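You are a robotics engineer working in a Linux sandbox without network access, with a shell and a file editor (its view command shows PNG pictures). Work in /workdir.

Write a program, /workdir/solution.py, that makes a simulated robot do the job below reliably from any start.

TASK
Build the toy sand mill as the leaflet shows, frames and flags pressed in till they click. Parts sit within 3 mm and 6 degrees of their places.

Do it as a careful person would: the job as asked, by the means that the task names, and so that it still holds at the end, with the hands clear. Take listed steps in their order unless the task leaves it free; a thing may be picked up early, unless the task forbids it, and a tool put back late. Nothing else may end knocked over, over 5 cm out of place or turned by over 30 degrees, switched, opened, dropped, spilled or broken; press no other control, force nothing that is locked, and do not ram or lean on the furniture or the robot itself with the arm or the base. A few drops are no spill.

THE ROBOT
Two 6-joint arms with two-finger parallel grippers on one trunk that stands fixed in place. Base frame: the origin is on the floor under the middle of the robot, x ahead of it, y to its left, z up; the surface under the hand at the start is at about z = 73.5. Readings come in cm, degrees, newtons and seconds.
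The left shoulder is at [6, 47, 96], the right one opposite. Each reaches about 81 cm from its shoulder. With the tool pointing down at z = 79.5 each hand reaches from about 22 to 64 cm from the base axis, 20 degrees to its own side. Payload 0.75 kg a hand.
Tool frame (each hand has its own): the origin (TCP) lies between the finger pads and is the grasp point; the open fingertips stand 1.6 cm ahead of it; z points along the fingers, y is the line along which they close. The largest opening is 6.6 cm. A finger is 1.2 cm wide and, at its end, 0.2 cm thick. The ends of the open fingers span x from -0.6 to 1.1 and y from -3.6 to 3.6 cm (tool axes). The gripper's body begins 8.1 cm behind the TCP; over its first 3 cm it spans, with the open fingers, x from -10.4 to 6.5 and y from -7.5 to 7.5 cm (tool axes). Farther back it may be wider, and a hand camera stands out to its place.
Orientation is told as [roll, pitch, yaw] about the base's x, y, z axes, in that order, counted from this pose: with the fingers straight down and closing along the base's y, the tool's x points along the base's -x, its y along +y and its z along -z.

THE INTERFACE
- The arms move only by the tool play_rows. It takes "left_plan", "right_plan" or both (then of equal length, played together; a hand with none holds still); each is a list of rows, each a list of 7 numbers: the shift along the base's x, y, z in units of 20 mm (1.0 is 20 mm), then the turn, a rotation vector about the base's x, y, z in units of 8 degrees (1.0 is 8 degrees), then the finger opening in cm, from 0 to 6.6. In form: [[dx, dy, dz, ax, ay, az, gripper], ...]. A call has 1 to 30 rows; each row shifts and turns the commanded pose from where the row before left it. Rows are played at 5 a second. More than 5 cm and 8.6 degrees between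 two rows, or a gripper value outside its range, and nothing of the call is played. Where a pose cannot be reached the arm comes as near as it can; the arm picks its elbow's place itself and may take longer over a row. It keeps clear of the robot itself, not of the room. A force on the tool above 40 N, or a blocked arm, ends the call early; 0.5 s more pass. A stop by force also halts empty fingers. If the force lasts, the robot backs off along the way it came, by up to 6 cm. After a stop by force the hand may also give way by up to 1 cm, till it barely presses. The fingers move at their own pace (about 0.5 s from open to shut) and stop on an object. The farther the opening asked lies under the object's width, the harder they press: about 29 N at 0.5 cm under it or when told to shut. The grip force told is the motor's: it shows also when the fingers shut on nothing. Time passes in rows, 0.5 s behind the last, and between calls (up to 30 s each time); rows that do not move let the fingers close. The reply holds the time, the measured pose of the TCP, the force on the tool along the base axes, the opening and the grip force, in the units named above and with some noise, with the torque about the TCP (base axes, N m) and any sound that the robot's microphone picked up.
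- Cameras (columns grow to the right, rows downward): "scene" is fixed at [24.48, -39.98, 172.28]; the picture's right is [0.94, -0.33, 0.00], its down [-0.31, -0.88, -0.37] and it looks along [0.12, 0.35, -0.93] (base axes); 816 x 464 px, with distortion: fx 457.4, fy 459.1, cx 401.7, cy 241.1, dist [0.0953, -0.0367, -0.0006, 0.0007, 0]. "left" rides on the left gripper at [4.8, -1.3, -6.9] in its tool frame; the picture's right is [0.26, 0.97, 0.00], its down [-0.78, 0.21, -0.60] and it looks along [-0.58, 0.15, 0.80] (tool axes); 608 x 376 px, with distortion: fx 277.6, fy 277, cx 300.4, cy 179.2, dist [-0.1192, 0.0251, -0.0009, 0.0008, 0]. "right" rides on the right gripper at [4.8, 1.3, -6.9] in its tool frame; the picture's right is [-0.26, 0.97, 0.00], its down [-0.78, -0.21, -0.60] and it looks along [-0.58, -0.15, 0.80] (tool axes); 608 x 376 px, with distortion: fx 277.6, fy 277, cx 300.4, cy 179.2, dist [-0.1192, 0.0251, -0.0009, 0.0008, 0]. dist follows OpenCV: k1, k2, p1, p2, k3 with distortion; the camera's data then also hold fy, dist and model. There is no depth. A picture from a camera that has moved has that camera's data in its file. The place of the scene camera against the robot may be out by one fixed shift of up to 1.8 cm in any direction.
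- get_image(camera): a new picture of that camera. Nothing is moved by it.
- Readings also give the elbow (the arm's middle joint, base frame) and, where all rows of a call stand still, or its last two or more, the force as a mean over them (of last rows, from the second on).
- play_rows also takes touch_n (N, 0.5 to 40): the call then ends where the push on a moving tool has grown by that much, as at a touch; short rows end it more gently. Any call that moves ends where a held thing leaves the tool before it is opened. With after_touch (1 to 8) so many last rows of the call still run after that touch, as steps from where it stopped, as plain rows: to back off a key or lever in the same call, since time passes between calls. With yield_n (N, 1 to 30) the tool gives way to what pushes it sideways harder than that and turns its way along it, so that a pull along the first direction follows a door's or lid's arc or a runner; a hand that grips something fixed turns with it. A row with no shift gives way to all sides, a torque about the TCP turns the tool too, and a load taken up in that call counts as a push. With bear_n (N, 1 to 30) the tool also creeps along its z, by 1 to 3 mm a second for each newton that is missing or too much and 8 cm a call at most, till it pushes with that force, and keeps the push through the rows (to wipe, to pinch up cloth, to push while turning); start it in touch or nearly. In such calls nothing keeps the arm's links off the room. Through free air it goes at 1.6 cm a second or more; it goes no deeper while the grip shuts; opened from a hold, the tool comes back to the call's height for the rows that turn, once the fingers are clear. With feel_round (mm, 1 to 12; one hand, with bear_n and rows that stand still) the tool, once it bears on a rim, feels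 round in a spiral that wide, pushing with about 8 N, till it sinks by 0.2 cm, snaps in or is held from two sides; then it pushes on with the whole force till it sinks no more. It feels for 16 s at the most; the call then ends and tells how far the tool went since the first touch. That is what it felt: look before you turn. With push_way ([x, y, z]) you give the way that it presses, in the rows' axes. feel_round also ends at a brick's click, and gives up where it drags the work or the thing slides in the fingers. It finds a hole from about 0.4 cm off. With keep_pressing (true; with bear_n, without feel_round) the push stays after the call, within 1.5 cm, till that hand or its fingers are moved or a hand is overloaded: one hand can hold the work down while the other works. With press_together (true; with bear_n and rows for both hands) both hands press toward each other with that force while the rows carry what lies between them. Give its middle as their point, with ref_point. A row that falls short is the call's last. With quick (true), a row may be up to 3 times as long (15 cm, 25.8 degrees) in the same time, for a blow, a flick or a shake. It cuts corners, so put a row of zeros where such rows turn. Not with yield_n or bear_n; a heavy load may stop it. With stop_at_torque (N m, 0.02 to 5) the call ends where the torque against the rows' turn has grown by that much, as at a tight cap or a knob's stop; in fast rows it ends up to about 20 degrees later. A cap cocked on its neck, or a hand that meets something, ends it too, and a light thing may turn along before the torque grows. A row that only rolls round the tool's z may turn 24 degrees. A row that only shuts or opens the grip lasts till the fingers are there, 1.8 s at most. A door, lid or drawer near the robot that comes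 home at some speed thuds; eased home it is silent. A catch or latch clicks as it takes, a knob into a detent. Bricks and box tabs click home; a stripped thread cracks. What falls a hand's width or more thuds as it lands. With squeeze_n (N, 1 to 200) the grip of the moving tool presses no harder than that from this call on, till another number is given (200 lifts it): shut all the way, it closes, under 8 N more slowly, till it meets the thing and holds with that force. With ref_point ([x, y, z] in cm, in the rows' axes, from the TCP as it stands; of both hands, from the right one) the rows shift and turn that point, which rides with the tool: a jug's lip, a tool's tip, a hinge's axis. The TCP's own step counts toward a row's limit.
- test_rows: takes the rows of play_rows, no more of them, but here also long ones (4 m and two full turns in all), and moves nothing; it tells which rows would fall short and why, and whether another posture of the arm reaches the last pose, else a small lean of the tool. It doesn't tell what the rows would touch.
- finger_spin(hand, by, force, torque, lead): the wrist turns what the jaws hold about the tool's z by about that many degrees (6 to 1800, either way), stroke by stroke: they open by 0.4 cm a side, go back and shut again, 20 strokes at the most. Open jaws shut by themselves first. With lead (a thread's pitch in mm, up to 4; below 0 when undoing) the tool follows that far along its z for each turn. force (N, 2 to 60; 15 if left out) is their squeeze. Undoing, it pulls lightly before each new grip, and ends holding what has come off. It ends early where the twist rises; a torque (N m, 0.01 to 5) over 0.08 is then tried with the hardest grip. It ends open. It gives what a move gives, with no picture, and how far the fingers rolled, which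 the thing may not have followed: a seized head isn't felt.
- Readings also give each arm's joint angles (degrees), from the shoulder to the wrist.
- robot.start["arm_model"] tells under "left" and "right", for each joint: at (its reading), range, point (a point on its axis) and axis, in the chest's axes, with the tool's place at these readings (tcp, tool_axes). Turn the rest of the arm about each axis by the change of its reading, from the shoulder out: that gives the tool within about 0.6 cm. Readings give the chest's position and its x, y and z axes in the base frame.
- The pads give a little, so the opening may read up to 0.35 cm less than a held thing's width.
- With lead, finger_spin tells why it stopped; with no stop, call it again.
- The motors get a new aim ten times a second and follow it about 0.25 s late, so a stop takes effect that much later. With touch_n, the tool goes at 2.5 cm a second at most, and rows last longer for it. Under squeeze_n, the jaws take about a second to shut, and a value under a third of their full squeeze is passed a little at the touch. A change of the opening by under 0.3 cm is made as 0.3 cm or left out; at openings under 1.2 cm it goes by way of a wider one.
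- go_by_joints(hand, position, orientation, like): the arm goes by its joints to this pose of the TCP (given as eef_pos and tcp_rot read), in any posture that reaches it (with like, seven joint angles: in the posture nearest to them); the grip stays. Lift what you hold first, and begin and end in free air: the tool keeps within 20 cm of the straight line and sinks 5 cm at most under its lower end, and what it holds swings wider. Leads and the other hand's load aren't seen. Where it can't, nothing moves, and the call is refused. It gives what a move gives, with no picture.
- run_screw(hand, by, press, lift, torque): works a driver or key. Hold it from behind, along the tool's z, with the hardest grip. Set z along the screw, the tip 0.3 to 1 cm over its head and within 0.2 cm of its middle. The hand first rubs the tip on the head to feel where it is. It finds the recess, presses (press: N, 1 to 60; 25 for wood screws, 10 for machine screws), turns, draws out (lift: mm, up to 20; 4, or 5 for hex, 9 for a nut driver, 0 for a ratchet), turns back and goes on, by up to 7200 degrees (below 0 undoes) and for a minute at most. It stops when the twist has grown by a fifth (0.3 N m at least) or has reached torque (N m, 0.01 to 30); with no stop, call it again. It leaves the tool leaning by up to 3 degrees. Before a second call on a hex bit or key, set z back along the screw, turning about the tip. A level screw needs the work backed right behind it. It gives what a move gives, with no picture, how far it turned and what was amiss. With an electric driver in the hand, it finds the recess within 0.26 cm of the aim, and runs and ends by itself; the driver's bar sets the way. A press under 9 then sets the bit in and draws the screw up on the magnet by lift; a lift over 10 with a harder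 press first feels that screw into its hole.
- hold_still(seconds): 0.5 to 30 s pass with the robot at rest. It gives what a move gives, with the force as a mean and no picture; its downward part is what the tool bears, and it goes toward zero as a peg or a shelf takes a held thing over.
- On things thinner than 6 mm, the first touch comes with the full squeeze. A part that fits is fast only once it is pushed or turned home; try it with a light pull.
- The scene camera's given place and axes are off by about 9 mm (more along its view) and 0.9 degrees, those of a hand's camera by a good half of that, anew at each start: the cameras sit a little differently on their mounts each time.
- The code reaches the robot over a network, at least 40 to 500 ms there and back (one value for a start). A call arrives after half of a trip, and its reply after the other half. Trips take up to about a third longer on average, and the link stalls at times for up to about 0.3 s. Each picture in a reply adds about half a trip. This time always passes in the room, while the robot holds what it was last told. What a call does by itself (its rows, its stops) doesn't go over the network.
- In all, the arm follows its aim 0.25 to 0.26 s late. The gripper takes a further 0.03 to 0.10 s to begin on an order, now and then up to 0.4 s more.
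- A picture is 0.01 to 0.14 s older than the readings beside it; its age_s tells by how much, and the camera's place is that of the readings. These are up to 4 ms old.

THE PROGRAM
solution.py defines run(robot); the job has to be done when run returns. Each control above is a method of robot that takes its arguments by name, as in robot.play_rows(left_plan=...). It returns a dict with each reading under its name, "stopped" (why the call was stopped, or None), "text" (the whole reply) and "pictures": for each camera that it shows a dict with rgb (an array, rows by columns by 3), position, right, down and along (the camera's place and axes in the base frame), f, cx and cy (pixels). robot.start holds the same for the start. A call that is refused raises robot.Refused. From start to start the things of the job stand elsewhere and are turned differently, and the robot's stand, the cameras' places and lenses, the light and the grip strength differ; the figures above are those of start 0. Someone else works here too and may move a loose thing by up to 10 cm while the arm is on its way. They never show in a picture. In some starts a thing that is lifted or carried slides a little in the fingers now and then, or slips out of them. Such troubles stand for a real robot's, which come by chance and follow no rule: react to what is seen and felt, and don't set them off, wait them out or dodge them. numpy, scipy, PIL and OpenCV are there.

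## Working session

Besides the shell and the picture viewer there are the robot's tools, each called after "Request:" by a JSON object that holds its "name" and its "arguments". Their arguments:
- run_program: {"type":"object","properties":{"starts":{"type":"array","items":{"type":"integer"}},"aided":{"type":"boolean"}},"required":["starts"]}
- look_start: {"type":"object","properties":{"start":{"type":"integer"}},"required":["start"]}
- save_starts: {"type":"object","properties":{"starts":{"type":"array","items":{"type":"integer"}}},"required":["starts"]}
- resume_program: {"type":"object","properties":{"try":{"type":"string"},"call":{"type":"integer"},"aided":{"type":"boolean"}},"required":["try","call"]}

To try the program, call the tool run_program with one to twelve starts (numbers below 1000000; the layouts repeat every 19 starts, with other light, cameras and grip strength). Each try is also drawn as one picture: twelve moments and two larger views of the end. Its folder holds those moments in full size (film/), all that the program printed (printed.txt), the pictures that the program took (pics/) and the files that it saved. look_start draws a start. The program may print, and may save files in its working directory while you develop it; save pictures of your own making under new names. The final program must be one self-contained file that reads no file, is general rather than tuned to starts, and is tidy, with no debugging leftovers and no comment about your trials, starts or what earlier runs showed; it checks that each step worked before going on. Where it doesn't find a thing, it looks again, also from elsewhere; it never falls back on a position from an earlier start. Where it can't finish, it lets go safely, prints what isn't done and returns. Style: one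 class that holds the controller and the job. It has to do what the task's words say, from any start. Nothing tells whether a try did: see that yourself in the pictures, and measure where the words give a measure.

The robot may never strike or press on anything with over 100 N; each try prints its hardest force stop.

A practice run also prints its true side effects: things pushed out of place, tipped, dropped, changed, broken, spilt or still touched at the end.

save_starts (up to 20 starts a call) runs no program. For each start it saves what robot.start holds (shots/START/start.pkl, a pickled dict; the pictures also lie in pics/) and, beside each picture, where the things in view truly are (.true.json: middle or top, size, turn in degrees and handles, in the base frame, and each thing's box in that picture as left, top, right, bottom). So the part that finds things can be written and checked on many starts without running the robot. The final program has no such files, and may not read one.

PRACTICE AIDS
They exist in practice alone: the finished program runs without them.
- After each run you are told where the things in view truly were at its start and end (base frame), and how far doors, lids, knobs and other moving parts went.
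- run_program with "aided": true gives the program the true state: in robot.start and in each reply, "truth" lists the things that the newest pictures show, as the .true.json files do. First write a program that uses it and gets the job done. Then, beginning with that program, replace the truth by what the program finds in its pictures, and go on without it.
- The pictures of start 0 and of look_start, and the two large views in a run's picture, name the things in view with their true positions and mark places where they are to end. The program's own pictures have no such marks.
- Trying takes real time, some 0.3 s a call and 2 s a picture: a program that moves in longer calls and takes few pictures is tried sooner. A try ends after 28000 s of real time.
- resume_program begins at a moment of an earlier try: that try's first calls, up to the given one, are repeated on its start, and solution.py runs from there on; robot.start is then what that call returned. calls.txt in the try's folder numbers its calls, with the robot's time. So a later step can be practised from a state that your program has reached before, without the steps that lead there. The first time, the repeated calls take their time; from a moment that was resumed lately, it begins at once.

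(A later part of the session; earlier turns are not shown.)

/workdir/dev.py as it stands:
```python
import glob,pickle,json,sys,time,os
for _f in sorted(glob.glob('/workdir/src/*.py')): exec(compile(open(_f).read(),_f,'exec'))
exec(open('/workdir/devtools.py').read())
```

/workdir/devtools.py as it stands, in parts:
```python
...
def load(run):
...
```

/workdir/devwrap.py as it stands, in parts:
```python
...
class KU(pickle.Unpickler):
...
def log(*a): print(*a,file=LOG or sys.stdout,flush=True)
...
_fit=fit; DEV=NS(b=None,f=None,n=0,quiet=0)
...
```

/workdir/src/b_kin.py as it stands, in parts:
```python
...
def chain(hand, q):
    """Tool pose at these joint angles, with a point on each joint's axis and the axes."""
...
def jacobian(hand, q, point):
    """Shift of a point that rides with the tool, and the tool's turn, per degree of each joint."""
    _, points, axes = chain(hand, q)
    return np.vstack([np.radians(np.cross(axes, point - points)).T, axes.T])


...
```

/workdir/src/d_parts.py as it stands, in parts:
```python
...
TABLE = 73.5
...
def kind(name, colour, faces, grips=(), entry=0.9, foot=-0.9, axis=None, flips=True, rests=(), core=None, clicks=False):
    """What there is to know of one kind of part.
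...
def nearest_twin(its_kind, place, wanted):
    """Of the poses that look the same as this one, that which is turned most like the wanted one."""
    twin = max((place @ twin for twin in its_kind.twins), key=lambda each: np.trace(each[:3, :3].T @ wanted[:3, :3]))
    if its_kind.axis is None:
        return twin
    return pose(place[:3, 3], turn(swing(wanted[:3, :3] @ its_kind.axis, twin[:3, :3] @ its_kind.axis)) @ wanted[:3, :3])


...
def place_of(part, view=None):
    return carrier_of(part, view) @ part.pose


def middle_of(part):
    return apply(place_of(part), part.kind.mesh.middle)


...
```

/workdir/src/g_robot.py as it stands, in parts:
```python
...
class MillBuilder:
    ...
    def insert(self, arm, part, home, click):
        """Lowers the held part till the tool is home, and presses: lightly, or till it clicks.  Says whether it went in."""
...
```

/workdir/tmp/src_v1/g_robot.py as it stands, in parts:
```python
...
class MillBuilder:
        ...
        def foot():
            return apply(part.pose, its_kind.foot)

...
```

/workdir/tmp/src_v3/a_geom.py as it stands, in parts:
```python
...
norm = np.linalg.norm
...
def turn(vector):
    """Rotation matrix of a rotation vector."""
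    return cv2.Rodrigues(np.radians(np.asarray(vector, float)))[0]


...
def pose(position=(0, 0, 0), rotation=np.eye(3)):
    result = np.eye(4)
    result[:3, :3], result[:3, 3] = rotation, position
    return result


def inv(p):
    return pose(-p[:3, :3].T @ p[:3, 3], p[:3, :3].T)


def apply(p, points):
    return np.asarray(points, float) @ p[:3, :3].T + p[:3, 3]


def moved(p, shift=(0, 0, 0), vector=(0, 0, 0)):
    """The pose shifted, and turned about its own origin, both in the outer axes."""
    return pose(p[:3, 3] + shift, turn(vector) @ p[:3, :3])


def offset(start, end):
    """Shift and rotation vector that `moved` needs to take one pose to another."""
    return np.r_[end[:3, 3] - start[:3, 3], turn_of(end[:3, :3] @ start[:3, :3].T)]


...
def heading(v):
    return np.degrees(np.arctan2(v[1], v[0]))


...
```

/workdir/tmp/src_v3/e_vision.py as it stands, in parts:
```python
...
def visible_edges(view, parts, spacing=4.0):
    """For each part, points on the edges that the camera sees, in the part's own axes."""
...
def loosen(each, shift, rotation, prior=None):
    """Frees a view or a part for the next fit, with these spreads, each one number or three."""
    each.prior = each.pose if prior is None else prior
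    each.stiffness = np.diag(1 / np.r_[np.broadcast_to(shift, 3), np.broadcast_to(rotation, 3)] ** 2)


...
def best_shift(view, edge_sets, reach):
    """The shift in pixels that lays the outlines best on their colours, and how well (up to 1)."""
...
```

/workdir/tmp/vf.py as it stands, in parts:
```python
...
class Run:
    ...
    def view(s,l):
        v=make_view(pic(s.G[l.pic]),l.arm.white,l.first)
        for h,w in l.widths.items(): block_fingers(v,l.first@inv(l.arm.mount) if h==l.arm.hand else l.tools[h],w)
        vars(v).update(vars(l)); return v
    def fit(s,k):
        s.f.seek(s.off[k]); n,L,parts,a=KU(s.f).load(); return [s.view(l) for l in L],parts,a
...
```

```bash
cd /workdir && sed -n '/fit#87 /,/insert \[495/p' runs/018_start8/log.txt | cut -c1-150 | grep -v "fit#"; echo ======; sed -n '/^STEP 9/,/^STEP 10/p' runs/018_start13/log.txt | grep -v "nudge" | cut -c1-180 | head -90
```

```text
    nudge [ 0.21 -0.13 -0.01 -0.07  0.56  0.46]
     at [-0.18  0.17  1.3 ]
     at [-0.19  0.15  1.26]
     at [-0.2   0.13  1.25]
     at [-0.18  0.11  1.22]
     at [-0.17  0.02  0.87]
     at [-0.04  0.15  0.86]
  insert [461 t670 cpu103] False 4
    nudge [ 0.16  0.03  0.16  0.53 -0.2   0.17]
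    nudge [ 0.02  0.06 -0.17 -0.13 -0.47 -0.46]
    nudge [0.27 0.11 0.23 0.84 0.04 0.25]
     at [-0.23  0.08  1.17]
     at [-0.28  0.11  1.17]
     at [-0.25  0.08  1.17]
     at [-0.24  0.07  1.17]
     at [-0.2  -0.    0.88]
     at [-0.09  0.16  0.87]
  insert [475 t682 cpu104] False 4
    nudge [ 0.22 -0.12  0.14  0.79 -0.46  0.13]
    nudge [ 0.09 -0.   -0.17  0.39 -0.37 -0.08]
    nudge [ 0.23  0.04  0.05  0.62 -0.2   0.03]
     at [-0.12 -0.06  1.24]
     at [-0.18 -0.05  1.19]
     at [-0.07 -0.07  1.23]
     at [-0.07 -0.07  1.22]
     at [-0.17 -0.07  0.57]
     at [-0.17 -0.04  0.36]
     at [-0.1  -0.04  0.1 ]
     at [-0.15 -0.08  0.05]
   push [491 t697 cpu106] [-0. -0. -4.] [-0.06 -0.02  0.05 -0.12 -0.18 -0.23] [2.9, 4.6, 9.4] w 0.49
     at [-0.19 -0.1   0.03]
   push [492 t698 cpu106] [-0. -0. -8.] [-0.1  -0.04  0.03 -0.16 -0.08 -0.13] [0.3, 1.9, 15.0] w 0.49
  !! [493 t700 cpu106] ['heard: snap, pop']
     at [-0.31 -0.18 -0.1 ]
   push [493 t700 cpu106] [ -0.  -0. -12.] [-0.21 -0.1  -0.1  -0.57  0.07 -0.05] [0.6, 0.8, 18.6] w 0.49
     at [-0.44 -0.3  -0.29]
   push [494 t701 cpu106] [ -0.  -0. -16.] [-0.34 -0.21 -0.28 -0.77  0.07 -0.28] [1.8, 5.8, 22.3] w 0.49
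  !! [495 t702 cpu106] ['heard: snap']
     at [-0.47 -0.45 -0.24]
   push [495 t702 cpu106] [0. 0. 0.] [-0.03 -0.12  0.05 -0.38  0.05 -0.22] [1.0, 2.3, -1.3] w 0.49
  insert [495 t702 cpu106] True 5
======
STEP 9 flag [380 t660 cpu88]
 plan [380 t660 cpu90] flag [ 42.67 -27.82  74.82] right [ 41.4 -27.7  75.9] yaw50 tilt-36 roll-1 w 0.6 direct
  travel [381 t666 cpu90] r [ 38.3 -28.2  86.1] yaw20 tilt-0 roll0 q [ 30.  14. 112.  -0.  54.  10.] err 0.1 0.2
  fit#67 flag  s0.94 n105 [ 0.07 -0.02 -0.3   3.75  0.97 -0.25] | views [0.94]
  fit#68 flag  s0.87 n97 [ 0.05 -0.03 -0.27  3.59  0.82 -0.27] | views [0.87]
  travel [383 t670 cpu90] r [ 42.4 -26.7  80.2] yaw50 tilt-34 roll-0 q [ 34.  48.  72.  -9.  93. -14.] err 0.1 0.4
  fit#69 flag  s0.96 n265 [-0.22 -0.06  0.12  0.87  1.52 -0.29] | views [0.94 0.97]
  fit#70 flag held s0.88 n46 [-0.09  0.15  0.05  1.33 -4.13  0.17] | views [0.88]
   route not clear r [37.2 -4.8 96.9] yaw40 tilt56 roll1
  travel [395 t693 cpu91] r [37.2 -4.8 96.9] yaw40 tilt56 roll1 q [ 59.  11. 113. -84.  15.  95.] err 0.3 0.3
  travel [396 t696 cpu91] l [30.9  6.5 97.6] yaw-60 tilt40 roll0 q [ 58.   4. 111.   3.  25.  -4.] err 0.3 0.0
  fit#71 flag held s0.72 n99 [ 0.    0.01 -0.05  0.11  1.05  0.95] | base s0.83 [0.38 0.37 0.   0.42 0.13 0.85] | views [0.86 0.45]
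  fit#72 flag held s0.79 n108 [ 0.07  0.04 -0.19 -0.06  2.47  0.58] | base s1.00 [-0.09  0.18 -0.06  0.02  0.14  0.43] | views [0.88 0.44]
     at [ 0.66 -0.12  2.11]
     at [ 0.59 -0.18  2.08]
     at [ 0.57 -0.16  2.08]
     at [ 0.56 -0.12  2.08]
     at [ 0.57 -0.07  2.06]
  insert [409 t713 cpu92] False 4
  fit#73 flag held s0.74 n100 [ 0.01  0.01 -0.05  0.45  1.44  0.4 ] | base s0.86 [ 0.36  0.37  0.15  0.72 -0.68 -0.41] | views [0.86 0.39]
  fit#74 flag held s0.76 n99 [-0.02 -0.01  0.06 -1.24 -1.49 -0.91] | base s1.00 [ 0.53  0.14 -0.1  -1.08 -0.42  1.55] | views [0.83 0.4 ]
     at [ 0.48 -0.01  2.01]
     at [ 0.4  -0.04  1.97]
     at [ 0.34 -0.08  1.95]
     at [ 0.32 -0.04  1.98]
     at [ 0.37 -0.    1.97]
  insert [424 t733 cpu93] False 4
  fit#75 flag held s0.75 n97 [ 0.   -0.   -0.02  0.33  0.49  0.14] | base s1.00 [ 0.06 -0.02  0.02  0.28  0.12 -0.21] | views [0.84 0.37]
  fit#76 flag held s0.73 n97 [-0.    0.    0.01  0.38 -0.24  0.25] | base s1.00 [ 0.34 -0.17 -0.01 -0.11 -0.32  0.15] | views [0.84 0.47]
     at [0.49 0.01 2.05]
     at [ 0.5  -0.02  2.  ]
     at [ 0.41 -0.05  1.99]
     at [ 0.39 -0.06  1.99]
     at [ 0.41 -0.02  1.98]
  insert [437 t750 cpu94] False 4
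  fit#77 flag held s0.73 n95 [-0.04 -0.01  0.08  0.12 -0.87 -0.17] | base s1.00 [-0.43 -0.21 -0.13 -0.54  0.63  0.36] | views [0.79 0.54]
  fit#78 flag held s0.74 n95 [ 0.04  0.02 -0.12  0.6   1.99  0.73] | base s0.93 [-0.15  0.02  0.02  0.07  0.17 -0.35] | views [0.81 0.36]
     at [ 0.71 -0.11  2.17]
     at [ 0.71 -0.14  2.14]
     at [ 0.68 -0.11  2.15]
     at [ 0.67 -0.09  2.13]
     at [ 0.69 -0.1   2.1 ]
  insert [452 t771 cpu95] False 4
  fit#79 flag held s0.74 n97 [ 0.01 -0.   -0.01  0.56  0.38  0.3 ] | base s0.93 [-0.07  0.17 -0.05  0.04 -0.03  0.29] | views [0.84 0.5 ]
  fit#80 flag held s0.75 n97 [ 0.   -0.    0.01  3.2  -0.08  1.72] | base s1.00 [-0.02  0.11  0.11  0.16  0.42 -0.34] | views [0.83 0.5 ]
     at [ 0.8  -0.07  2.27]
     at [ 0.81 -0.04  2.25]
     at [ 0.72 -0.14  2.25]
     at [ 0.67 -0.16  2.26]
     at [ 0.68 -0.1   2.26]
  insert [467 t791 cpu96] False 4
  fit#81 flag held s0.78 n97 [-0.01 -0.01  0.04  2.39 -0.45  1.22] | base s1.00 [ 0.22  0.38  0.11  0.69 -1.04 -0.15] | views [0.84 0.47]
  fit#82 flag held s0.74 n96 [-0.01  0.01  0.02 -0.85 -0.55 -0.36] | base s0.54 [ 0.23  0.39  0.08  0.35  0.14 -4.94] | views [0.35 0.46]
     at [ 0.71 -0.18  2.01]
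     at [ 0.7 -0.2  2. ]
     at [ 0.66 -0.18  2.02]
     at [ 0.65 -0.15  2.03]
     at [ 0.65 -0.18  1.99]
  insert [482 t811 cpu98] False 4
 placed [484 t814 cpu98] flag [2.29 1.5 ] [1.71 0.03 2.03] [ 95.3 -86.9 -54.6] TRUE [27.63  5.43  1.  ] y160 t76 [ 6.39 -1.16 22.1 ] y-5 t2 basin [35.6, 1.7, 74.3] -46.0
MISHAP [484 t814 cpu98] the flag does not go in
  travel [485 t821 cpu98] r [ 40.8 -29.3  78.9] yaw50 tilt-34 roll9 q [ 29.  46.  79.  -4.  90. -22.] err 0.2 0.5
     at [0.1  0.09 1.27]
     at [ 0.12 -0.01  1.27]
     at [0.07 0.03 1.24]
     at [0.14 0.06 0.87]
     at [0.25 0.14 0.5 ]
     at [0.07 0.07 0.17]
     at [0.08 0.07 0.14]
   push [494 t834 cpu98] [-0. -0. -2.] [ 0.01 -0.    0.15  0.09 -0.05  0.01] [4.4, 1.8, 8.7] w 0.46
     at [0.07 0.06 0.16]
   push [495 t835 cpu98] [0. 0. 0.] [-0.01 -0.01  0.02  0.    0.    0.  ] [-2.4, -1.0, -0.8] w 0.46
  insert [495 t835 cpu98] True 4
 placed [497 t840 cpu98] flag [0.22 0.51] [ 39.79 -29.6   75.24] [-87.8  35.8 -27.6] TRUE [27.63  5.43  1.  ] y160 t76 [ 6.39 -1.16 22.1 ] y-5 t2 basin [35.6, 1.7, 74.3] -46.0
 plan [497 t840 cpu99] flag [ 42.7  -27.68  74.96] right [ 41.3 -27.9  76.3] yaw-130 tilt44 roll-4 w 0.6 direct
  travel [498 t847 cpu99] r [ 44.6 -23.7  86.3] yaw-100 tilt-0 roll0 q [ 31.  26.  92.   0.  62. 131.] err 0.0 0.3
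  fit#83 flag  s0.98 n113 [ 0.06 -0.13 -0.33  3.07  2.02  0.76] | views [0.98]
  fit#84 flag  s0.98 n113 [ 0.06 -0.13 -0.33  3.34  2.13  0.77] | views [0.98]
  travel [500 t850 cpu100] r [ 42.6 -27.   80.3] yaw-130 tilt43 roll-0 q [ 34.  54.  63. -11. 103. 165.] err 0.2 0.6
  fit#85 flag  s0.94 n216 [-0.23 -0.09  0.08 -0.66 -0.07 -0.14] | views [0.99 0.89]
  fit#86 flag held s0.77 n93 [ 0.17 -0.04 -0.36  1.86  1.04 -1.09] | views [0.77]
  travel [512 t877 cpu100] r [37.9 -3.5 96.1] yaw-149 tilt-50 roll-1 q [  62.   16.  104.  -59.   27. -103.] err 0.3 0.3
  travel [513 t879 cpu100] l [34.4  9.3 97.5] yaw-75 tilt40 roll0 q [ 45.   5. 110.  34.  34. -53.] err 0.4 0.6
  fit#87 flag held s0.70 n152 [ 0.06 -0.05  0.03  2.54  0.94 -1.37] | base s0.86 [-0.45 -0.38  0.58 -0.81  0.16  3.35] | views [0.69 0.71]
  fit#88 flag held s0.64 n139 [-0.06  0.01  0.22 -0.05  0.31 -0.69] | base s0.89 [-0.06  0.04 -0.07  0.19  0.15  0.67] | views [0.78 0.67]
     at [-0.05  0.03  1.1 ]
     at [-0.15 -0.02  1.02]
     at [-0.04 -0.09  1.04]
     at [ 0.06 -0.06  1.22]
     at [-0.17  0.08  0.62]
```

```bash
cd /workdir && cat > tmp/raw.py <<'E'
import sys; sys.path.insert(0,'/workdir')
from dev import *
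R=load(sys.argv[1]); h=sys.argv[2]
for i in range(int(sys.argv[3]),int(sys.argv[4])+1):
    n,kw,o=R[i]
    if n=='get_image': print(i,n,kw,os.path.basename(o['pictures'][kw['camera']]['file'])); continue
    print(i,n,[(k,len(v)) for k,v in kw.items()],o[h+'_eef_pos'],o[h+'_joint angles'],o[h+'_wrist_force'],o[h+'_width'],o['stopped'] or '')
E
python tmp/raw.py 018_start13 right 394 412; S=500 C=2 ALL=1 python tmp/vf.py 018_start13 72 74
```

```text
394 play_rows [('left_plan', 15)] [40.87, -27.61, 78.51] [31.4, 46.5, 0.0, 78.1, -4.6, 87.9, -13.5] [6.6, 4.9, -5.2] 0.44 
395 play_rows [('right_plan', 18)] [37.64, -6.37, 96.18] [57.5, 9.6, 0.0, 114.4, -79.3, 14.4, 94.7] [3.8, 7.1, -3.0] 0.46 
396 play_rows [('left_plan', 10)] [37.6, -6.39, 96.18] [57.5, 9.6, 0.0, 114.5, -79.5, 14.3, 94.7] [3.9, 6.6, -1.4] 0.46 
397 get_image {'camera': 'left'} 442_left.png
398 get_image {'camera': 'right'} 443_right.png
399 play_rows [('right_plan', 4)] [38.39, -5.45, 95.07] [57.0, 12.6, 0.0, 112.5, -82.6, 13.2, 96.7] [-4.6, -6.1, 2.9] 0.46 
400 play_rows [('right_plan', 2)] [38.41, -5.43, 95.09] [57.0, 12.7, 0.0, 112.5, -83.0, 13.2, 97.3] [0.7, 1.0, 1.1] 0.46 
401 play_rows [('right_plan', 2)] [38.41, -5.45, 95.07] [57.0, 12.7, 0.0, 112.6, -84.1, 13.2, 98.3] [1.9, 2.4, 1.1] 0.46 
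402 get_image {'camera': 'left'} 448_left.png
403 get_image {'camera': 'right'} 449_right.png
404 play_rows [('right_plan', 3)] [39.0, -4.64, 95.16] [57.0, 14.1, 0.0, 110.7, -85.3, 13.2, 98.3] [-3.8, -7.0, 6.0] 0.46 
405 play_rows [('right_plan', 3)] [39.16, -4.14, 95.16] [57.3, 14.9, 0.0, 109.7, -86.7, 13.8, 99.5] [-3.3, -7.2, 9.1] 0.46 
406 play_rows [('right_plan', 3)] [39.08, -4.21, 95.12] [57.4, 14.8, 0.0, 110.0, -87.6, 13.9, 100.4] [1.0, -2.3, 8.6] 0.46 
407 play_rows [('right_plan', 3)] [39.05, -4.22, 95.11] [57.5, 14.8, 0.0, 110.2, -89.9, 14.1, 102.7] [1.0, -1.7, 8.9] 0.46 
408 play_rows [('right_plan', 3)] [39.04, -4.22, 95.09] [57.5, 14.8, 0.0, 110.5, -92.0, 14.2, 105.0] [-0.1, -1.6, 9.1] 0.46 
409 play_rows [('right_plan', 3)] [39.05, -4.18, 95.07] [57.6, 14.9, 0.0, 110.6, -93.5, 14.2, 106.5] [-0.9, -4.6, 11.4] 0.46 
410 play_rows [('right_plan', 2)] [39.16, -4.08, 95.09] [57.6, 15.2, 0.0, 110.7, -98.5, 14.6, 111.4] [0.1, -1.1, 8.3] 0.46 
411 play_rows [('right_plan', 4)] [38.37, -5.24, 95.09] [57.4, 12.9, 0.0, 113.6, -98.0, 13.8, 111.0] [4.1, 7.4, -1.8] 0.46 
412 get_image {'camera': 'left'} 458_left.png
72 flag 0.79 [38.18 -3.31 92.98] [ -2.9   2.5 -46.5]
74 flag 0.76 [38.5  -2.76 93.1 ] [ -0.7  -0.8 -44.4]
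```

View /workdir/tmp/m.png

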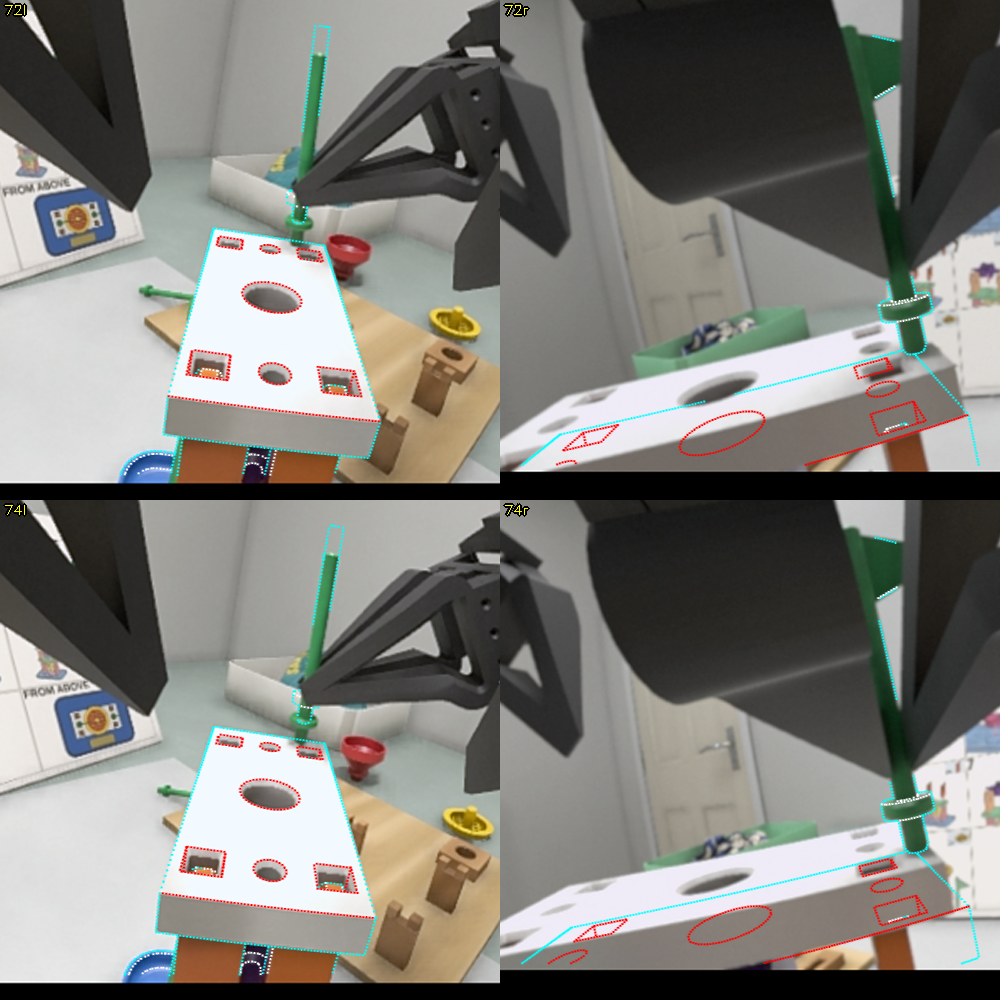

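```bash
cd /workdir && cat > tmp/gd.py <<'E'
# collects (readings, true tool pose) from the sights of the mill
import sys; sys.path.insert(0,'/workdir/tmp')
from vf import *
import re
def locate(view,parts,far=False):
    best=None
    for sh in [(0,0)]+([(0,1),(0,-1),(1,0),(-1,0),(0,2),(0,-2)] if far else []):
        t=copy(view); t.pose=view.pose@pose((.8*sh[0],.8*sh[1],0)); loosen(t,.8,2); _fit([t],parts,(16,10,6,4,3,2,1.5),3.)
        t.merit=t.score+.7*t.detail
        if best is None or t.merit>best.merit+.02: best=t
    return best
out=[]
for run in sys.argv[2:]:
    r=Run(run); last={}; B=None; Bs={}
    for i,(n,kw,o) in enumerate(r.R):
        for t in o.get('truth') or []:
            if 'basin' in t['name']: B=t
        Bs[i]=B
    for l in open(r.d+'/log.txt'):
        m=re.match(r'\s+fit#(\d+) .*base',l)
        if not m: continue
        k=int(m[1]); r.f.seek(r.off[k]); n,L,P,A=KU(r.f).load()
        if P[0].kind.name!='basin': continue
        for p in P: p.stiffness=None
        G=[p for p in P if not(p.base and p.base.hand)]; B=Bs[n]
        if B['tilt']: continue
        tb=nearest_twin(P[0].kind,pose((*B['centre'][:2],TABLE),turn(B['yaw']*Z)),P[0].pose)
        for v in L:
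            h=v.arm.hand
            if h in last and np.abs(last[h]-v.readings).max()<8: continue
            last[h]=v.readings; v=r.view(v); v.pose=v.first; P[0].pose=tb
            t=locate(v,G)
            if t.score<.72: t=locate(v,G,True)
            out.append(dict(run=run,k=k,hand=h,q=v.readings,bias=v.arm.bias,mount=v.arm.mount,cam=t.pose,spread=t.spread,score=t.score,basin=tb,first=v.first,worker=v.arm is L[-1].arm,part=P[-1].kind.name))
pickle.dump(out,open(sys.argv[1],'wb'))
E
(python tmp/gd.py tmp/gd1.pkl 014_start4 014_start9 014_start15 014_start16 018_start1 &  python tmp/gd.py tmp/gd2.pkl 018_start3 018_start8 018_start13 018_start14 018_start17; wait) && python - <<'E'
import sys; sys.path.insert(0,'/workdir')
from dev import *
D=pickle.load(open('tmp/gd1.pkl','rb'))+pickle.load(open('tmp/gd2.pkl','rb'))
print(len(D))
E=[]
for d in D:
    e=offset(d['first']@inv(d['mount']),d['cam']@inv(d['mount'])); E.append(e)
    if norm(e[:3])>.85: print(d['run'],d['k'],d['hand'][0],d['worker'],d['part'],d['q'].round(),e,'%.2f'%d['score'])
print(np.mean(E,0),np.std(E,0))
E
```

```text
Traceback (most recent call last):
  File "/workdir/tmp/gd.py", line 32, in <module>
    t=locate(v,G)
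  File "/workdir/tmp/gd.py", line 8, in locate
    t=copy(view); t.pose=view.pose@pose((.8*sh[0],.8*sh[1],0)); loosen(t,.8,2); _fit([t],parts,(16,10,6,4,3,2,1.5),3.)
                                                                                ^^^^
NameError: name '_fit' is not defined. Did you mean: 'fit'?
Traceback (most recent call last):
  File "/workdir/tmp/gd.py", line 32, in <module>
    t=locate(v,G)
  File "/workdir/tmp/gd.py", line 8, in locate
    t=copy(view); t.pose=view.pose@pose((.8*sh[0],.8*sh[1],0)); loosen(t,.8,2); _fit([t],parts,(16,10,6,4,3,2,1.5),3.)
                                                                                ^^^^
NameError: name '_fit' is not defined. Did you mean: 'fit'?
Traceback (most recent call last):
  File "<stdin>", line 3, in <module>
FileNotFoundError: [Errno 2] No such file or directory: 'tmp/gd1.pkl'
```

```bash
cd /workdir && sed -i 's/ _fit(/ fit(/' tmp/gd.py && export OMP_NUM_THREADS=1 OPENBLAS_NUM_THREADS=1 && (python tmp/gd.py tmp/gd1.pkl 014_start4 014_start9 014_start15 014_start16 018_start1 &  python tmp/gd.py tmp/gd2.pkl 018_start3 018_start8 018_start13 018_start14 018_start17; wait) && python - <<'E'
import sys; sys.path.insert(0,'/workdir')
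from dev import *
D=pickle.load(open('tmp/gd1.pkl','rb'))+pickle.load(open('tmp/gd2.pkl','rb'))
print(len(D))
E=[]
for d in D:
    e=offset(d['first']@inv(d['mount']),d['cam']@inv(d['mount'])); E.append(e)
    if norm(e[:3])>.95: print(d['run'],d['k'],d['hand'][0],d['worker'],d['part'],d['q'].round(),e,'%.2f'%d['score'])
print(np.mean(E,0),np.std(E,0))
E
```

```text
330
014_start4 8 r False cup [ 34.  17. 119.  48.  36. -87.] [-0.92 -0.76 -0.06 -0.04 -0.33 -0.84] 0.97
014_start4 15 r False red frame [  21.   21.  121.   67.   43. -116.] [-0.82 -0.59  0.   -0.87 -0.12 -0.73] 0.74
014_start4 22 r False red frame [  35.   18.  126.   76.   34. -113.] [-0.8  -0.69 -0.07 -0.63 -0.02 -0.62] 0.82
014_start4 36 r False green deck [ 40.   2. 120.  30.  38. -49.] [-1.08 -0.68 -0.15  0.36 -0.42 -0.99] 0.67
014_start4 36 l True green deck [60. 49. 50.  1. 73. 15.] [-0.36 -0.41  1.07 -0.03  0.26 -0.63] 0.12
014_start4 43 r False orange frame [ 31.   7. 123.  59.  33. -84.] [-1.04 -0.71 -0.11 -0.28 -0.2  -1.53] 0.74
014_start4 50 r False orange frame [ 43.  -2. 130.  53.  26. -67.] [-1.06 -0.55 -0.16 -0.16 -0.48 -1.71] 0.78
014_start4 64 r False white deck [ 48. -12. 129.  20.  26. -21.] [-1.03 -0.6  -0.2   0.44 -0.18 -0.93] 0.63
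014_start9 36 l True green deck [62. 48. 50. -0. 75. 18.] [ 1.35 -1.14  0.12 -0.72 -0.04 -0.14] 0.10
014_start15 55 r False green deck [ 53.  -4. 127.   7.  29. -14.] [-0.94 -0.5  -0.11  0.73 -0.32 -0.12] 0.65
014_start15 55 l True green deck [61. 51. 46. -1. 80. 19.] [ 0.68 -0.43  1.2  -1.72 -0.52  0.74] 0.03
014_start15 62 r False orange frame [ 32.   5. 127.  60.  31. -94.] [-1.11 -0.39 -0.16  0.24 -0.28 -1.2 ] 0.80
014_start15 73 r False orange frame [ 44.  -3. 134.  56.  24. -80.] [-0.92 -0.5  -0.14  0.31 -0.39 -0.58] 0.84
014_start15 107 l False funnel [ 36.  35.  66.  38.  79. -88.] [-0.97 -0.14  0.02  0.08 -0.01  0.75] 0.80
018_start3 66 l True white deck [56. 40. 50.  1. 90. 12.] [ 0.66 -0.2  -0.92 -0.25  0.68  0.63] 0.15
018_start8 64 l True white deck [58. 44. 45. -1. 77. 12.] [ 1.43 -0.07  1.13  0.14 -0.29  0.73] 0.01
018_start13 36 l True green deck [58. 46. 54. -3. 83.  9.] [ 1.39 -0.81  1.52 -1.16 -1.92 -0.5 ] 0.13
018_start13 75 r True flag [  57.   14.  113. -109.   15.  122.] [-0.1  -0.08 -0.96 -0.62  0.29  0.3 ] 0.71
018_start13 81 r True flag [  54.   14.  114. -134.   10.  142.] [ 0.06 -0.31 -1.   -2.13  2.42  0.53] 0.76
018_start14 36 l True green deck [61. 47. 52.  1. 75. 20.] [0.71 0.2  1.42 0.65 0.02 0.29] 0.09
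018_start14 43 l True orange frame [61. 44. 51. -4. 66. 22.] [ 1.82 -1.42 -0.15 -0.2  -0.11  0.23] 0.57
018_start14 64 l True white deck [62. 41. 49. -1. 79. 21.] [ 0.78 -0.12  0.84  0.73  0.43 -0.17] 0.02
018_start17 36 l True green deck [57. 46. 54.  2. 86. 16.] [ 0.63 -0.65  1.58  1.2   0.28  0.24] 0.09
018_start17 64 l True white deck [58. 39. 53.  0. 89. 17.] [ 1.09 -0.67  0.72  0.47  0.59 -0.24] 0.01
[-0.08 -0.12 -0.03 -0.05 -0.07 -0.12] [0.51 0.33 0.27 0.53 0.55 0.79]
```

```bash
cd /workdir && cat > tmp/gd3.py <<'E'
import sys; sys.path.insert(0,'/workdir')
from dev import *
D=pickle.load(open('tmp/gd1.pkl','rb'))+pickle.load(open('tmp/gd2.pkl','rb'))
D=[d for d in D if d['score']>.62]
keys=sorted({(d['run'],d['hand']) for d in D})
def torque(h,q):
    t,P,A=chain(h,q); M=[(P[2],1.2,2),((P[2]+P[3])/2,.8,3),(apply(t,(0,0,-11)),.9,6)]
    return np.array([sum(m*-9.81*np.cross(A[i],(c-P[i])/100)[2] for c,m,n in M if i<n) for i in range(6)])
R=[]
for d in D:
    h=d['hand']; q=d['q']+d['bias']; J=jacobian(h,q,d['cam'][:3,3]); e=offset(d['first'],d['cam']); tq=torque(h,q)
    W=np.linalg.cholesky(np.linalg.inv(4*d['spread']+np.diag([.003]*3+[.04]*3))).T
    R.append((keys.index((d['run'],h)),J,e,tq,W,d))
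def solve(feat,prior,name):
    n=6*len(keys); A=[];b=[]
    for k,J,e,tq,W,d in R:
        F=feat(J,tq,d); a=np.zeros((6,n+F.shape[1])); a[:,6*k:6*k+6]=J; a[:,n:]=F; A.append(a); b.append(e)
    A=np.array(A); b=np.array(b); Ws=np.array([r[4] for r in R]); w=np.ones(len(R))
    for it in range(6):
        AA=(w[:,None,None]*Ws@A).reshape(-1,A.shape[2]); bb=(w[:,None,None]*Ws@b[...,None]).ravel()
        x=np.linalg.solve(AA.T@AA+np.diag([1/prior**2]*n+[1e-2]*(A.shape[2]-n)),AA.T@bb); r=b-A@x; c=((Ws@r[...,None])**2).sum((1,2)); w=1/np.sqrt(1+c/12)
    tip=np.array([ri[:3]+np.cross(np.radians(ri[3:]),apply(rr[5]['cam']@inv(rr[5]['mount']),2*Z)-rr[5]['cam'][:3,3]) for ri,rr in zip(r,R) if rr[5]['worker']])
    print(name,'chi med %.1f'%np.median(c),'tip',tip.std(0),np.abs(tip).max(0),x[n:].round(3))
    return x
for prior in (1e-3,3):
    solve(lambda J,t,d:np.zeros((6,0)),prior,'none')
    solve(lambda J,t,d:np.c_[(J*t)[:,1:5],J[:,[1,2,4]]],prior,'grav')
    solve(lambda J,t,d:np.c_[(J*t)[:,1:5],(J*np.tanh(t/.15))[:,3:5],J[:,[1,2,4]]],prior,'grav+lash')
for k,J,e,tq,W,d in R:
    if d['worker'] and d['part']=='flag': print(d['run'],d['k'],d['q'].round(),tq[3:5],offset(d['first']@inv(d['mount']),d['cam']@inv(d['mount'])))
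E
python tmp/gd3.py
```

```text
none chi med 70.4 tip [0.46 0.28 0.25] [0.87 0.64 1.09] []
grav chi med 62.5 tip [0.46 0.27 0.21] [0.96 0.61 0.65] [ 0.01 -0.   -0.12  0.53 -0.5   0.79 -0.71]
grav+lash chi med 62.4 tip [0.46 0.27 0.21] [0.97 0.6  0.64] [ 0.01 -0.01  0.2   0.75 -0.12 -0.07 -0.5   0.82 -0.72]
none chi med 8.3 tip [0.14 0.18 0.15] [0.8  1.   0.92] []
grav chi med 8.6 tip [0.15 0.17 0.15] [0.83 0.99 0.93] [ 0.01  0.02 -0.21  0.14 -0.46  0.66 -0.53]
grav+lash chi med 8.0 tip [0.15 0.17 0.15] [0.85 0.98 0.95] [ 0.01  0.01 -0.37  0.84  0.06 -0.22 -0.47  0.68 -0.52]
014_start9 89 [ 54.  14.  95.  27.  45. -58.] [-0.26  0.28] [ 0.07 -0.66 -0.06  0.65 -0.3   0.07]
014_start9 107 [40. 24. 81. 31. 72. 89.] [-0.41  0.01] [ 0.26 -0.32 -0.02  0.09  0.15  0.09]
014_start15 94 [ 71.  11. 114. -81.  34. -79.] [ 0.34 -0.16] [-0.86 -0.35 -0.17 -0.19  0.33  0.03]
014_start15 96 [ 72.  15. 113. -89.  37. -70.] [ 0.36 -0.27] [-0.8  -0.32 -0.19 -0.19  0.44  0.12]
014_start16 75 [ 70.  10. 116. -89.  27. -74.] [ 0.27 -0.19] [-0.36 -0.42 -0.54 -0.71 -0.12 -0.63]
014_start16 87 [ 72.   7. 118. -81.  31. -82.] [ 0.32 -0.14] [-0.35 -0.56 -0.52 -0.62  0.12  0.21]
018_start1 84 [ 37.   9. 113.  69.  17. 103.] [-0.17  0.14] [-0.6   0.16 -0.01 -0.18  0.27 -0.57]
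018_start1 86 [ 39.   5. 120.  84.  12.  90.] [-0.13  0.  ] [-0.85  0.22 -0.03 -0.58 -0.12 -1.57]
018_start3 84 [ 64.  40.  53. -30.  90.  93.] [ 0.46 -0.04] [-0.02  0.37  0.05 -1.38 -1.5  -0.23]
018_start3 86 [ 67.  46.  38. -28.  98.  91.] [ 0.44 -0.02] [ 0.17  0.34  0.04 -0.56  0.26 -0.66]
018_start8 86 [  66.   17.   92.  -29.   41. -127.] [0.24 0.31] [ 0.45  0.15 -0.19 -0.74 -0.48  0.06]
018_start13 71 [ 58.   9. 114. -79.  14.  94.] [ 0.17 -0.04] [-0.39 -0.45 -0.55 -0.78  0.52  0.  ]
018_start13 73 [ 57.  13. 114. -98.  14. 111.] [ 0.16 -0.24] [ 0.33  0.19 -0.77 -3.88  3.11  0.92]
018_start13 75 [  57.   14.  113. -109.   15.  122.] [ 0.16 -0.37] [-0.1  -0.08 -0.96 -0.62  0.29  0.3 ]
018_start13 77 [  56.   14.  114. -119.   15.  131.] [ 0.14 -0.47] [ 0.44  0.41 -0.15  3.58 -5.05 -0.57]
018_start13 81 [  54.   14.  114. -134.   10.  142.] [ 0.08 -0.55] [ 0.06 -0.31 -1.   -2.13  2.42  0.53]
018_start13 87 [  60.   15.  105.  -55.   26. -103.] [0.26 0.14] [-0.09 -0.39 -0.58  0.65  1.32 -0.26]
018_start13 102 [  65.   17.   93.  -22.   32. -141.] [0.18 0.41] [ 0.14 -0.14 -0.46 -0.36  0.46  0.18]
018_start14 75 [ 69.   9. 105. -38.  30.  56.] [0.24 0.31] [ 0.48 -0.2   0.07  0.06  0.63  0.02]
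018_start14 77 [ 73.  11. 101. -40.  43.  69.] [0.35 0.19] [ 0.55 -0.07 -0.06 -0.25  0.37 -0.13]
018_start14 86 [43. 42. 58. 59. 70. 93.] [-0.61 -0.  ] [ 0.69 -0.14 -0.25 -0.01 -0.49  0.56]
018_start17 78 [ 55.  23.  83.  30.  48. -56.] [-0.3   0.27] [-0.33 -0.51  0.24  0.47  0.05 -0.28]
018_start17 80 [ 58.  24.  82.  22.  46. -42.] [-0.21  0.32] [-0.24 -0.39  0.15  0.03  0.34 -0.03]
018_start17 82 [ 54.  24.  78.  25.  55. -53.] [-0.28  0.25] [-0.15 -0.41  0.15 -0.04  0.87  0.32]
018_start17 117 [ 46.  22.  83.  33.  54. -66.] [-0.35  0.19] [-0.23 -0.34  0.08 -0.17  0.48  0.01]
```

```bash
cd /workdir && cat > tmp/ms.py <<'E'
import sys; sys.path.insert(0,'/workdir/tmp')
from vf import *
import re
def joint(views,parts,reaches=(12,7,4,3,2,1.5),sp=3.0):
    base,*group,part=parts
    if len(views)>1: loosen(views[0],.5,.7)
    for e in group:
        if e.seat is not None: loosen(e,(.08,.08,.04),.7,nearest_twin(e.kind,e.seat,e.pose))
    loosen(base,(.5,.5,.4),(.6,.6,4),pose((*base.pose[:2,3],TABLE),turn(heading(base.pose[:,0])*Z))); loosen(part,.3,5)
    fit(views,parts,reaches,sp)
def shift_of(view,parts,point,cm):
    d=apply(inv(view.pose),point)[2]
    s,m=best_shift(view,[e for e in visible_edges(view,parts) if e.part is not parts[-1]],int(cm*view.focal[0]/d/2)*2)
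    return view.pose[:3,:2]@(s/view.focal*d),m
def m0(V,P): joint(V,P)
def m1(V,P):
    pt=middle_of(P[-1]); s,m=shift_of(V[-1],P,pt,1.4)
    if m>.3: P[0].pose=moved(P[0].pose,s)
    s,m=shift_of(V[0],P,pt,2.2); V[0].pose=moved(V[0].pose,-s)
    joint(V,P)
def multi(V,P,S,hs=True):
    E=[*V,*P]; st=[e.pose for e in E]; res=[]; pt=middle_of(P[-1])
    if hs: st[0]=moved(V[0].pose,-shift_of(V[0],P,pt,2.2)[0])
    for s in S:
        for e,p in zip(E,st): e.pose=p
        P[0].pose=moved(P[0].pose,s); V[0].pose=moved(V[0].pose,s); joint(V,P)
        res.append((sum(v.support*(1+.7*v.detail/max(v.score,.1)) for v in V),[e.pose for e in E]))
    for e,p in zip(E,max(res,key=lambda r:r[0])[1]): e.pose=p
def m2(V,P): multi(V,P,[0*Z,shift_of(V[-1],P,middle_of(P[-1]),1.4)[0]])
def m3(V,P): multi(V,P,[0*Z,*(.7*V[-1].pose[:3,:3].T),*(-.7*V[-1].pose[:3,:3].T)])
rng=np.random.default_rng(1); T=[]
for run in sys.argv[1:]:
    r=Run(run); prev=''
    for l in open(r.d+'/log.txt'):
        m=re.match(r'\s+fit#(\d+) .*held.*base',l); first='travel' in prev; prev=l
        if not(m and first): continue
        V,P,A=r.fit(int(m[1]))
        if len(V)<2: continue
        E=[*V,*P]; m3(V,P); ref=[e.pose for e in E]; foot=lambda:apply(inv(P[0].pose)@place_of(P[-1],V[-1]),P[-1].kind.foot); f0=foot(); out=[]
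        for k in range(3):
            a,b=rng.normal(0,.55,(2,3)); o=[]
            for M in (m0,m1,m2,m3):
                for e,p in zip(E,ref): e.pose=p
                P[0].pose=moved(P[0].pose,a,rng.normal(0,.5,3)); V[0].pose=moved(V[0].pose,a+b); M(V,P); o.append(norm(foot()-f0))
            out.append(o)
        T+=out
        if np.max(out)>.12: print(run,m[1],P[-1].kind.name,np.array(out).T.round(1).tolist(),flush=True)
print(len(T),(np.array(T)>.12).mean(0))
E
export OMP_NUM_THREADS=1 OPENBLAS_NUM_THREADS=1; time (python tmp/ms.py 018_start13 018_start8 > tmp/o1 & python tmp/ms.py 018_start17 014_start4 > tmp/o2; wait); cat tmp/o1 tmp/o2 | cut -c1-170
```

```text
018_start13 8 cup [[0.0, 0.0, 0.7], [0.0, 0.0, 0.0], [0.0, 0.0, 0.0], [0.0, 0.0, 0.0]]
018_start13 36 green deck [[0.1, 0.1, 0.1], [0.1, 0.1, 0.1], [0.1, 0.1, 0.1], [0.1, 0.1, 0.1]]
018_start13 71 flag [[0.5, 1.1, 2.0], [0.5, 0.5, 0.5], [0.5, 0.5, 0.5], [0.5, 1.2, 1.1]]
018_start13 87 flag [[0.2, 0.0, 1.2], [0.0, 0.0, 0.0], [0.0, 0.0, 0.0], [0.0, 0.0, 0.0]]
018_start13 102 flag [[0.0, 0.3, 0.3], [0.0, 0.0, 0.2], [0.0, 0.0, 0.0], [0.0, 0.0, 0.0]]
018_start13 117 sieve [[1.7, 0.0, 1.1], [2.0, 0.0, 0.0], [1.4, 0.0, 0.0], [1.5, 0.0, 0.0]]
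018_start8 8 cup [[0.0, 1.1, 0.0], [0.0, 0.0, 0.0], [0.0, 0.0, 0.0], [0.0, 0.0, 0.0]]
018_start8 36 green deck [[0.0, 0.0, 0.1], [0.0, 0.0, 0.0], [0.0, 0.0, 0.0], [0.0, 0.0, 0.0]]
018_start8 57 purple wheel [[0.0, 1.3, 0.3], [0.0, 1.2, 0.0], [0.0, 0.0, 0.0], [0.0, 0.0, 0.0]]
018_start8 64 white deck [[0.0, 0.0, 1.1], [0.0, 0.0, 0.0], [0.0, 0.0, 0.0], [0.0, 0.0, 0.0]]
018_start8 103 funnel [[0.6, 1.0, 1.4], [0.0, 0.0, 0.0], [0.0, 0.0, 0.0], [0.0, 0.9, 0.3]]
018_start8 116 funnel [[0.7, 0.0, 0.2], [0.0, 0.8, 0.0], [0.0, 0.0, 0.0], [0.0, 0.0, 0.0]]
018_start8 124 sieve [[0.1, 0.0, 0.3], [0.0, 0.0, 0.0], [0.0, 0.0, 0.0], [0.0, 0.0, 0.0]]
81 [0.26 0.09 0.05 0.09]
018_start17 43 orange frame [[0.3, 0.0, 0.6], [0.0, 0.0, 0.0], [0.0, 0.0, 0.0], [0.0, 0.0, 0.0]]
018_start17 64 white deck [[0.4, 0.0, 0.3], [0.4, 0.0, 0.0], [0.4, 0.0, 0.0], [0.4, 0.0, 0.0]]
018_start17 71 flag [[0.1, 0.0, 0.9], [0.0, 0.0, 0.1], [0.0, 0.0, 0.0], [0.0, 0.0, 0.9]]
018_start17 78 flag [[0.0, 0.0, 1.5], [0.0, 0.0, 0.0], [0.0, 0.0, 0.0], [0.0, 0.0, 1.4]]
018_start17 117 flag [[0.6, 0.8, 0.1], [0.0, 0.7, 0.0], [0.6, 0.0, 0.6], [0.6, 0.9, 0.0]]
018_start17 124 funnel [[1.6, 0.0, 0.0], [1.7, 0.0, 0.0], [0.0, 0.0, 0.0], [1.5, 0.0, 0.0]]
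018_start17 132 sieve [[0.1, 0.1, 0.0], [0.0, 0.1, 0.0], [0.0, 0.1, 0.0], [0.0, 0.0, 0.0]]
014_start4 8 cup [[0.0, 0.0, 0.2], [0.0, 0.0, 0.2], [0.0, 0.0, 0.2], [0.0, 0.0, 0.0]]
014_start4 50 orange frame [[0.0, 0.8, 1.0], [0.0, 0.0, 0.0], [0.0, 0.0, 0.0], [0.0, 0.0, 0.0]]
014_start4 64 white deck [[0.0, 0.0, 1.2], [0.0, 0.0, 1.2], [0.0, 0.0, 1.1], [0.0, 0.0, 1.2]]
014_start4 73 flag [[0.1, 0.1, 1.6], [0.0, 0.9, 1.0], [0.0, 0.0, 1.1], [0.0, 0.0, 0.0]]
014_start4 89 flag [[0.6, 0.1, 1.1], [0.0, 0.0, 0.0], [0.0, 0.0, 0.0], [0.0, 0.0, 0.0]]
014_start4 96 funnel [[0.2, 0.0, 0.0], [0.0, 0.0, 0.3], [0.0, 0.0, 0.0], [0.0, 0.0, 0.0]]
014_start4 104 sieve [[0.0, 0.0, 0.0], [0.0, 0.0, 0.3], [0.0, 0.0, 0.0], [0.0, 0.0, 0.0]]
84 [0.21 0.11 0.07 0.08]
real	8m22.571s
user	16m19.862s
sys	0m0.648s
```

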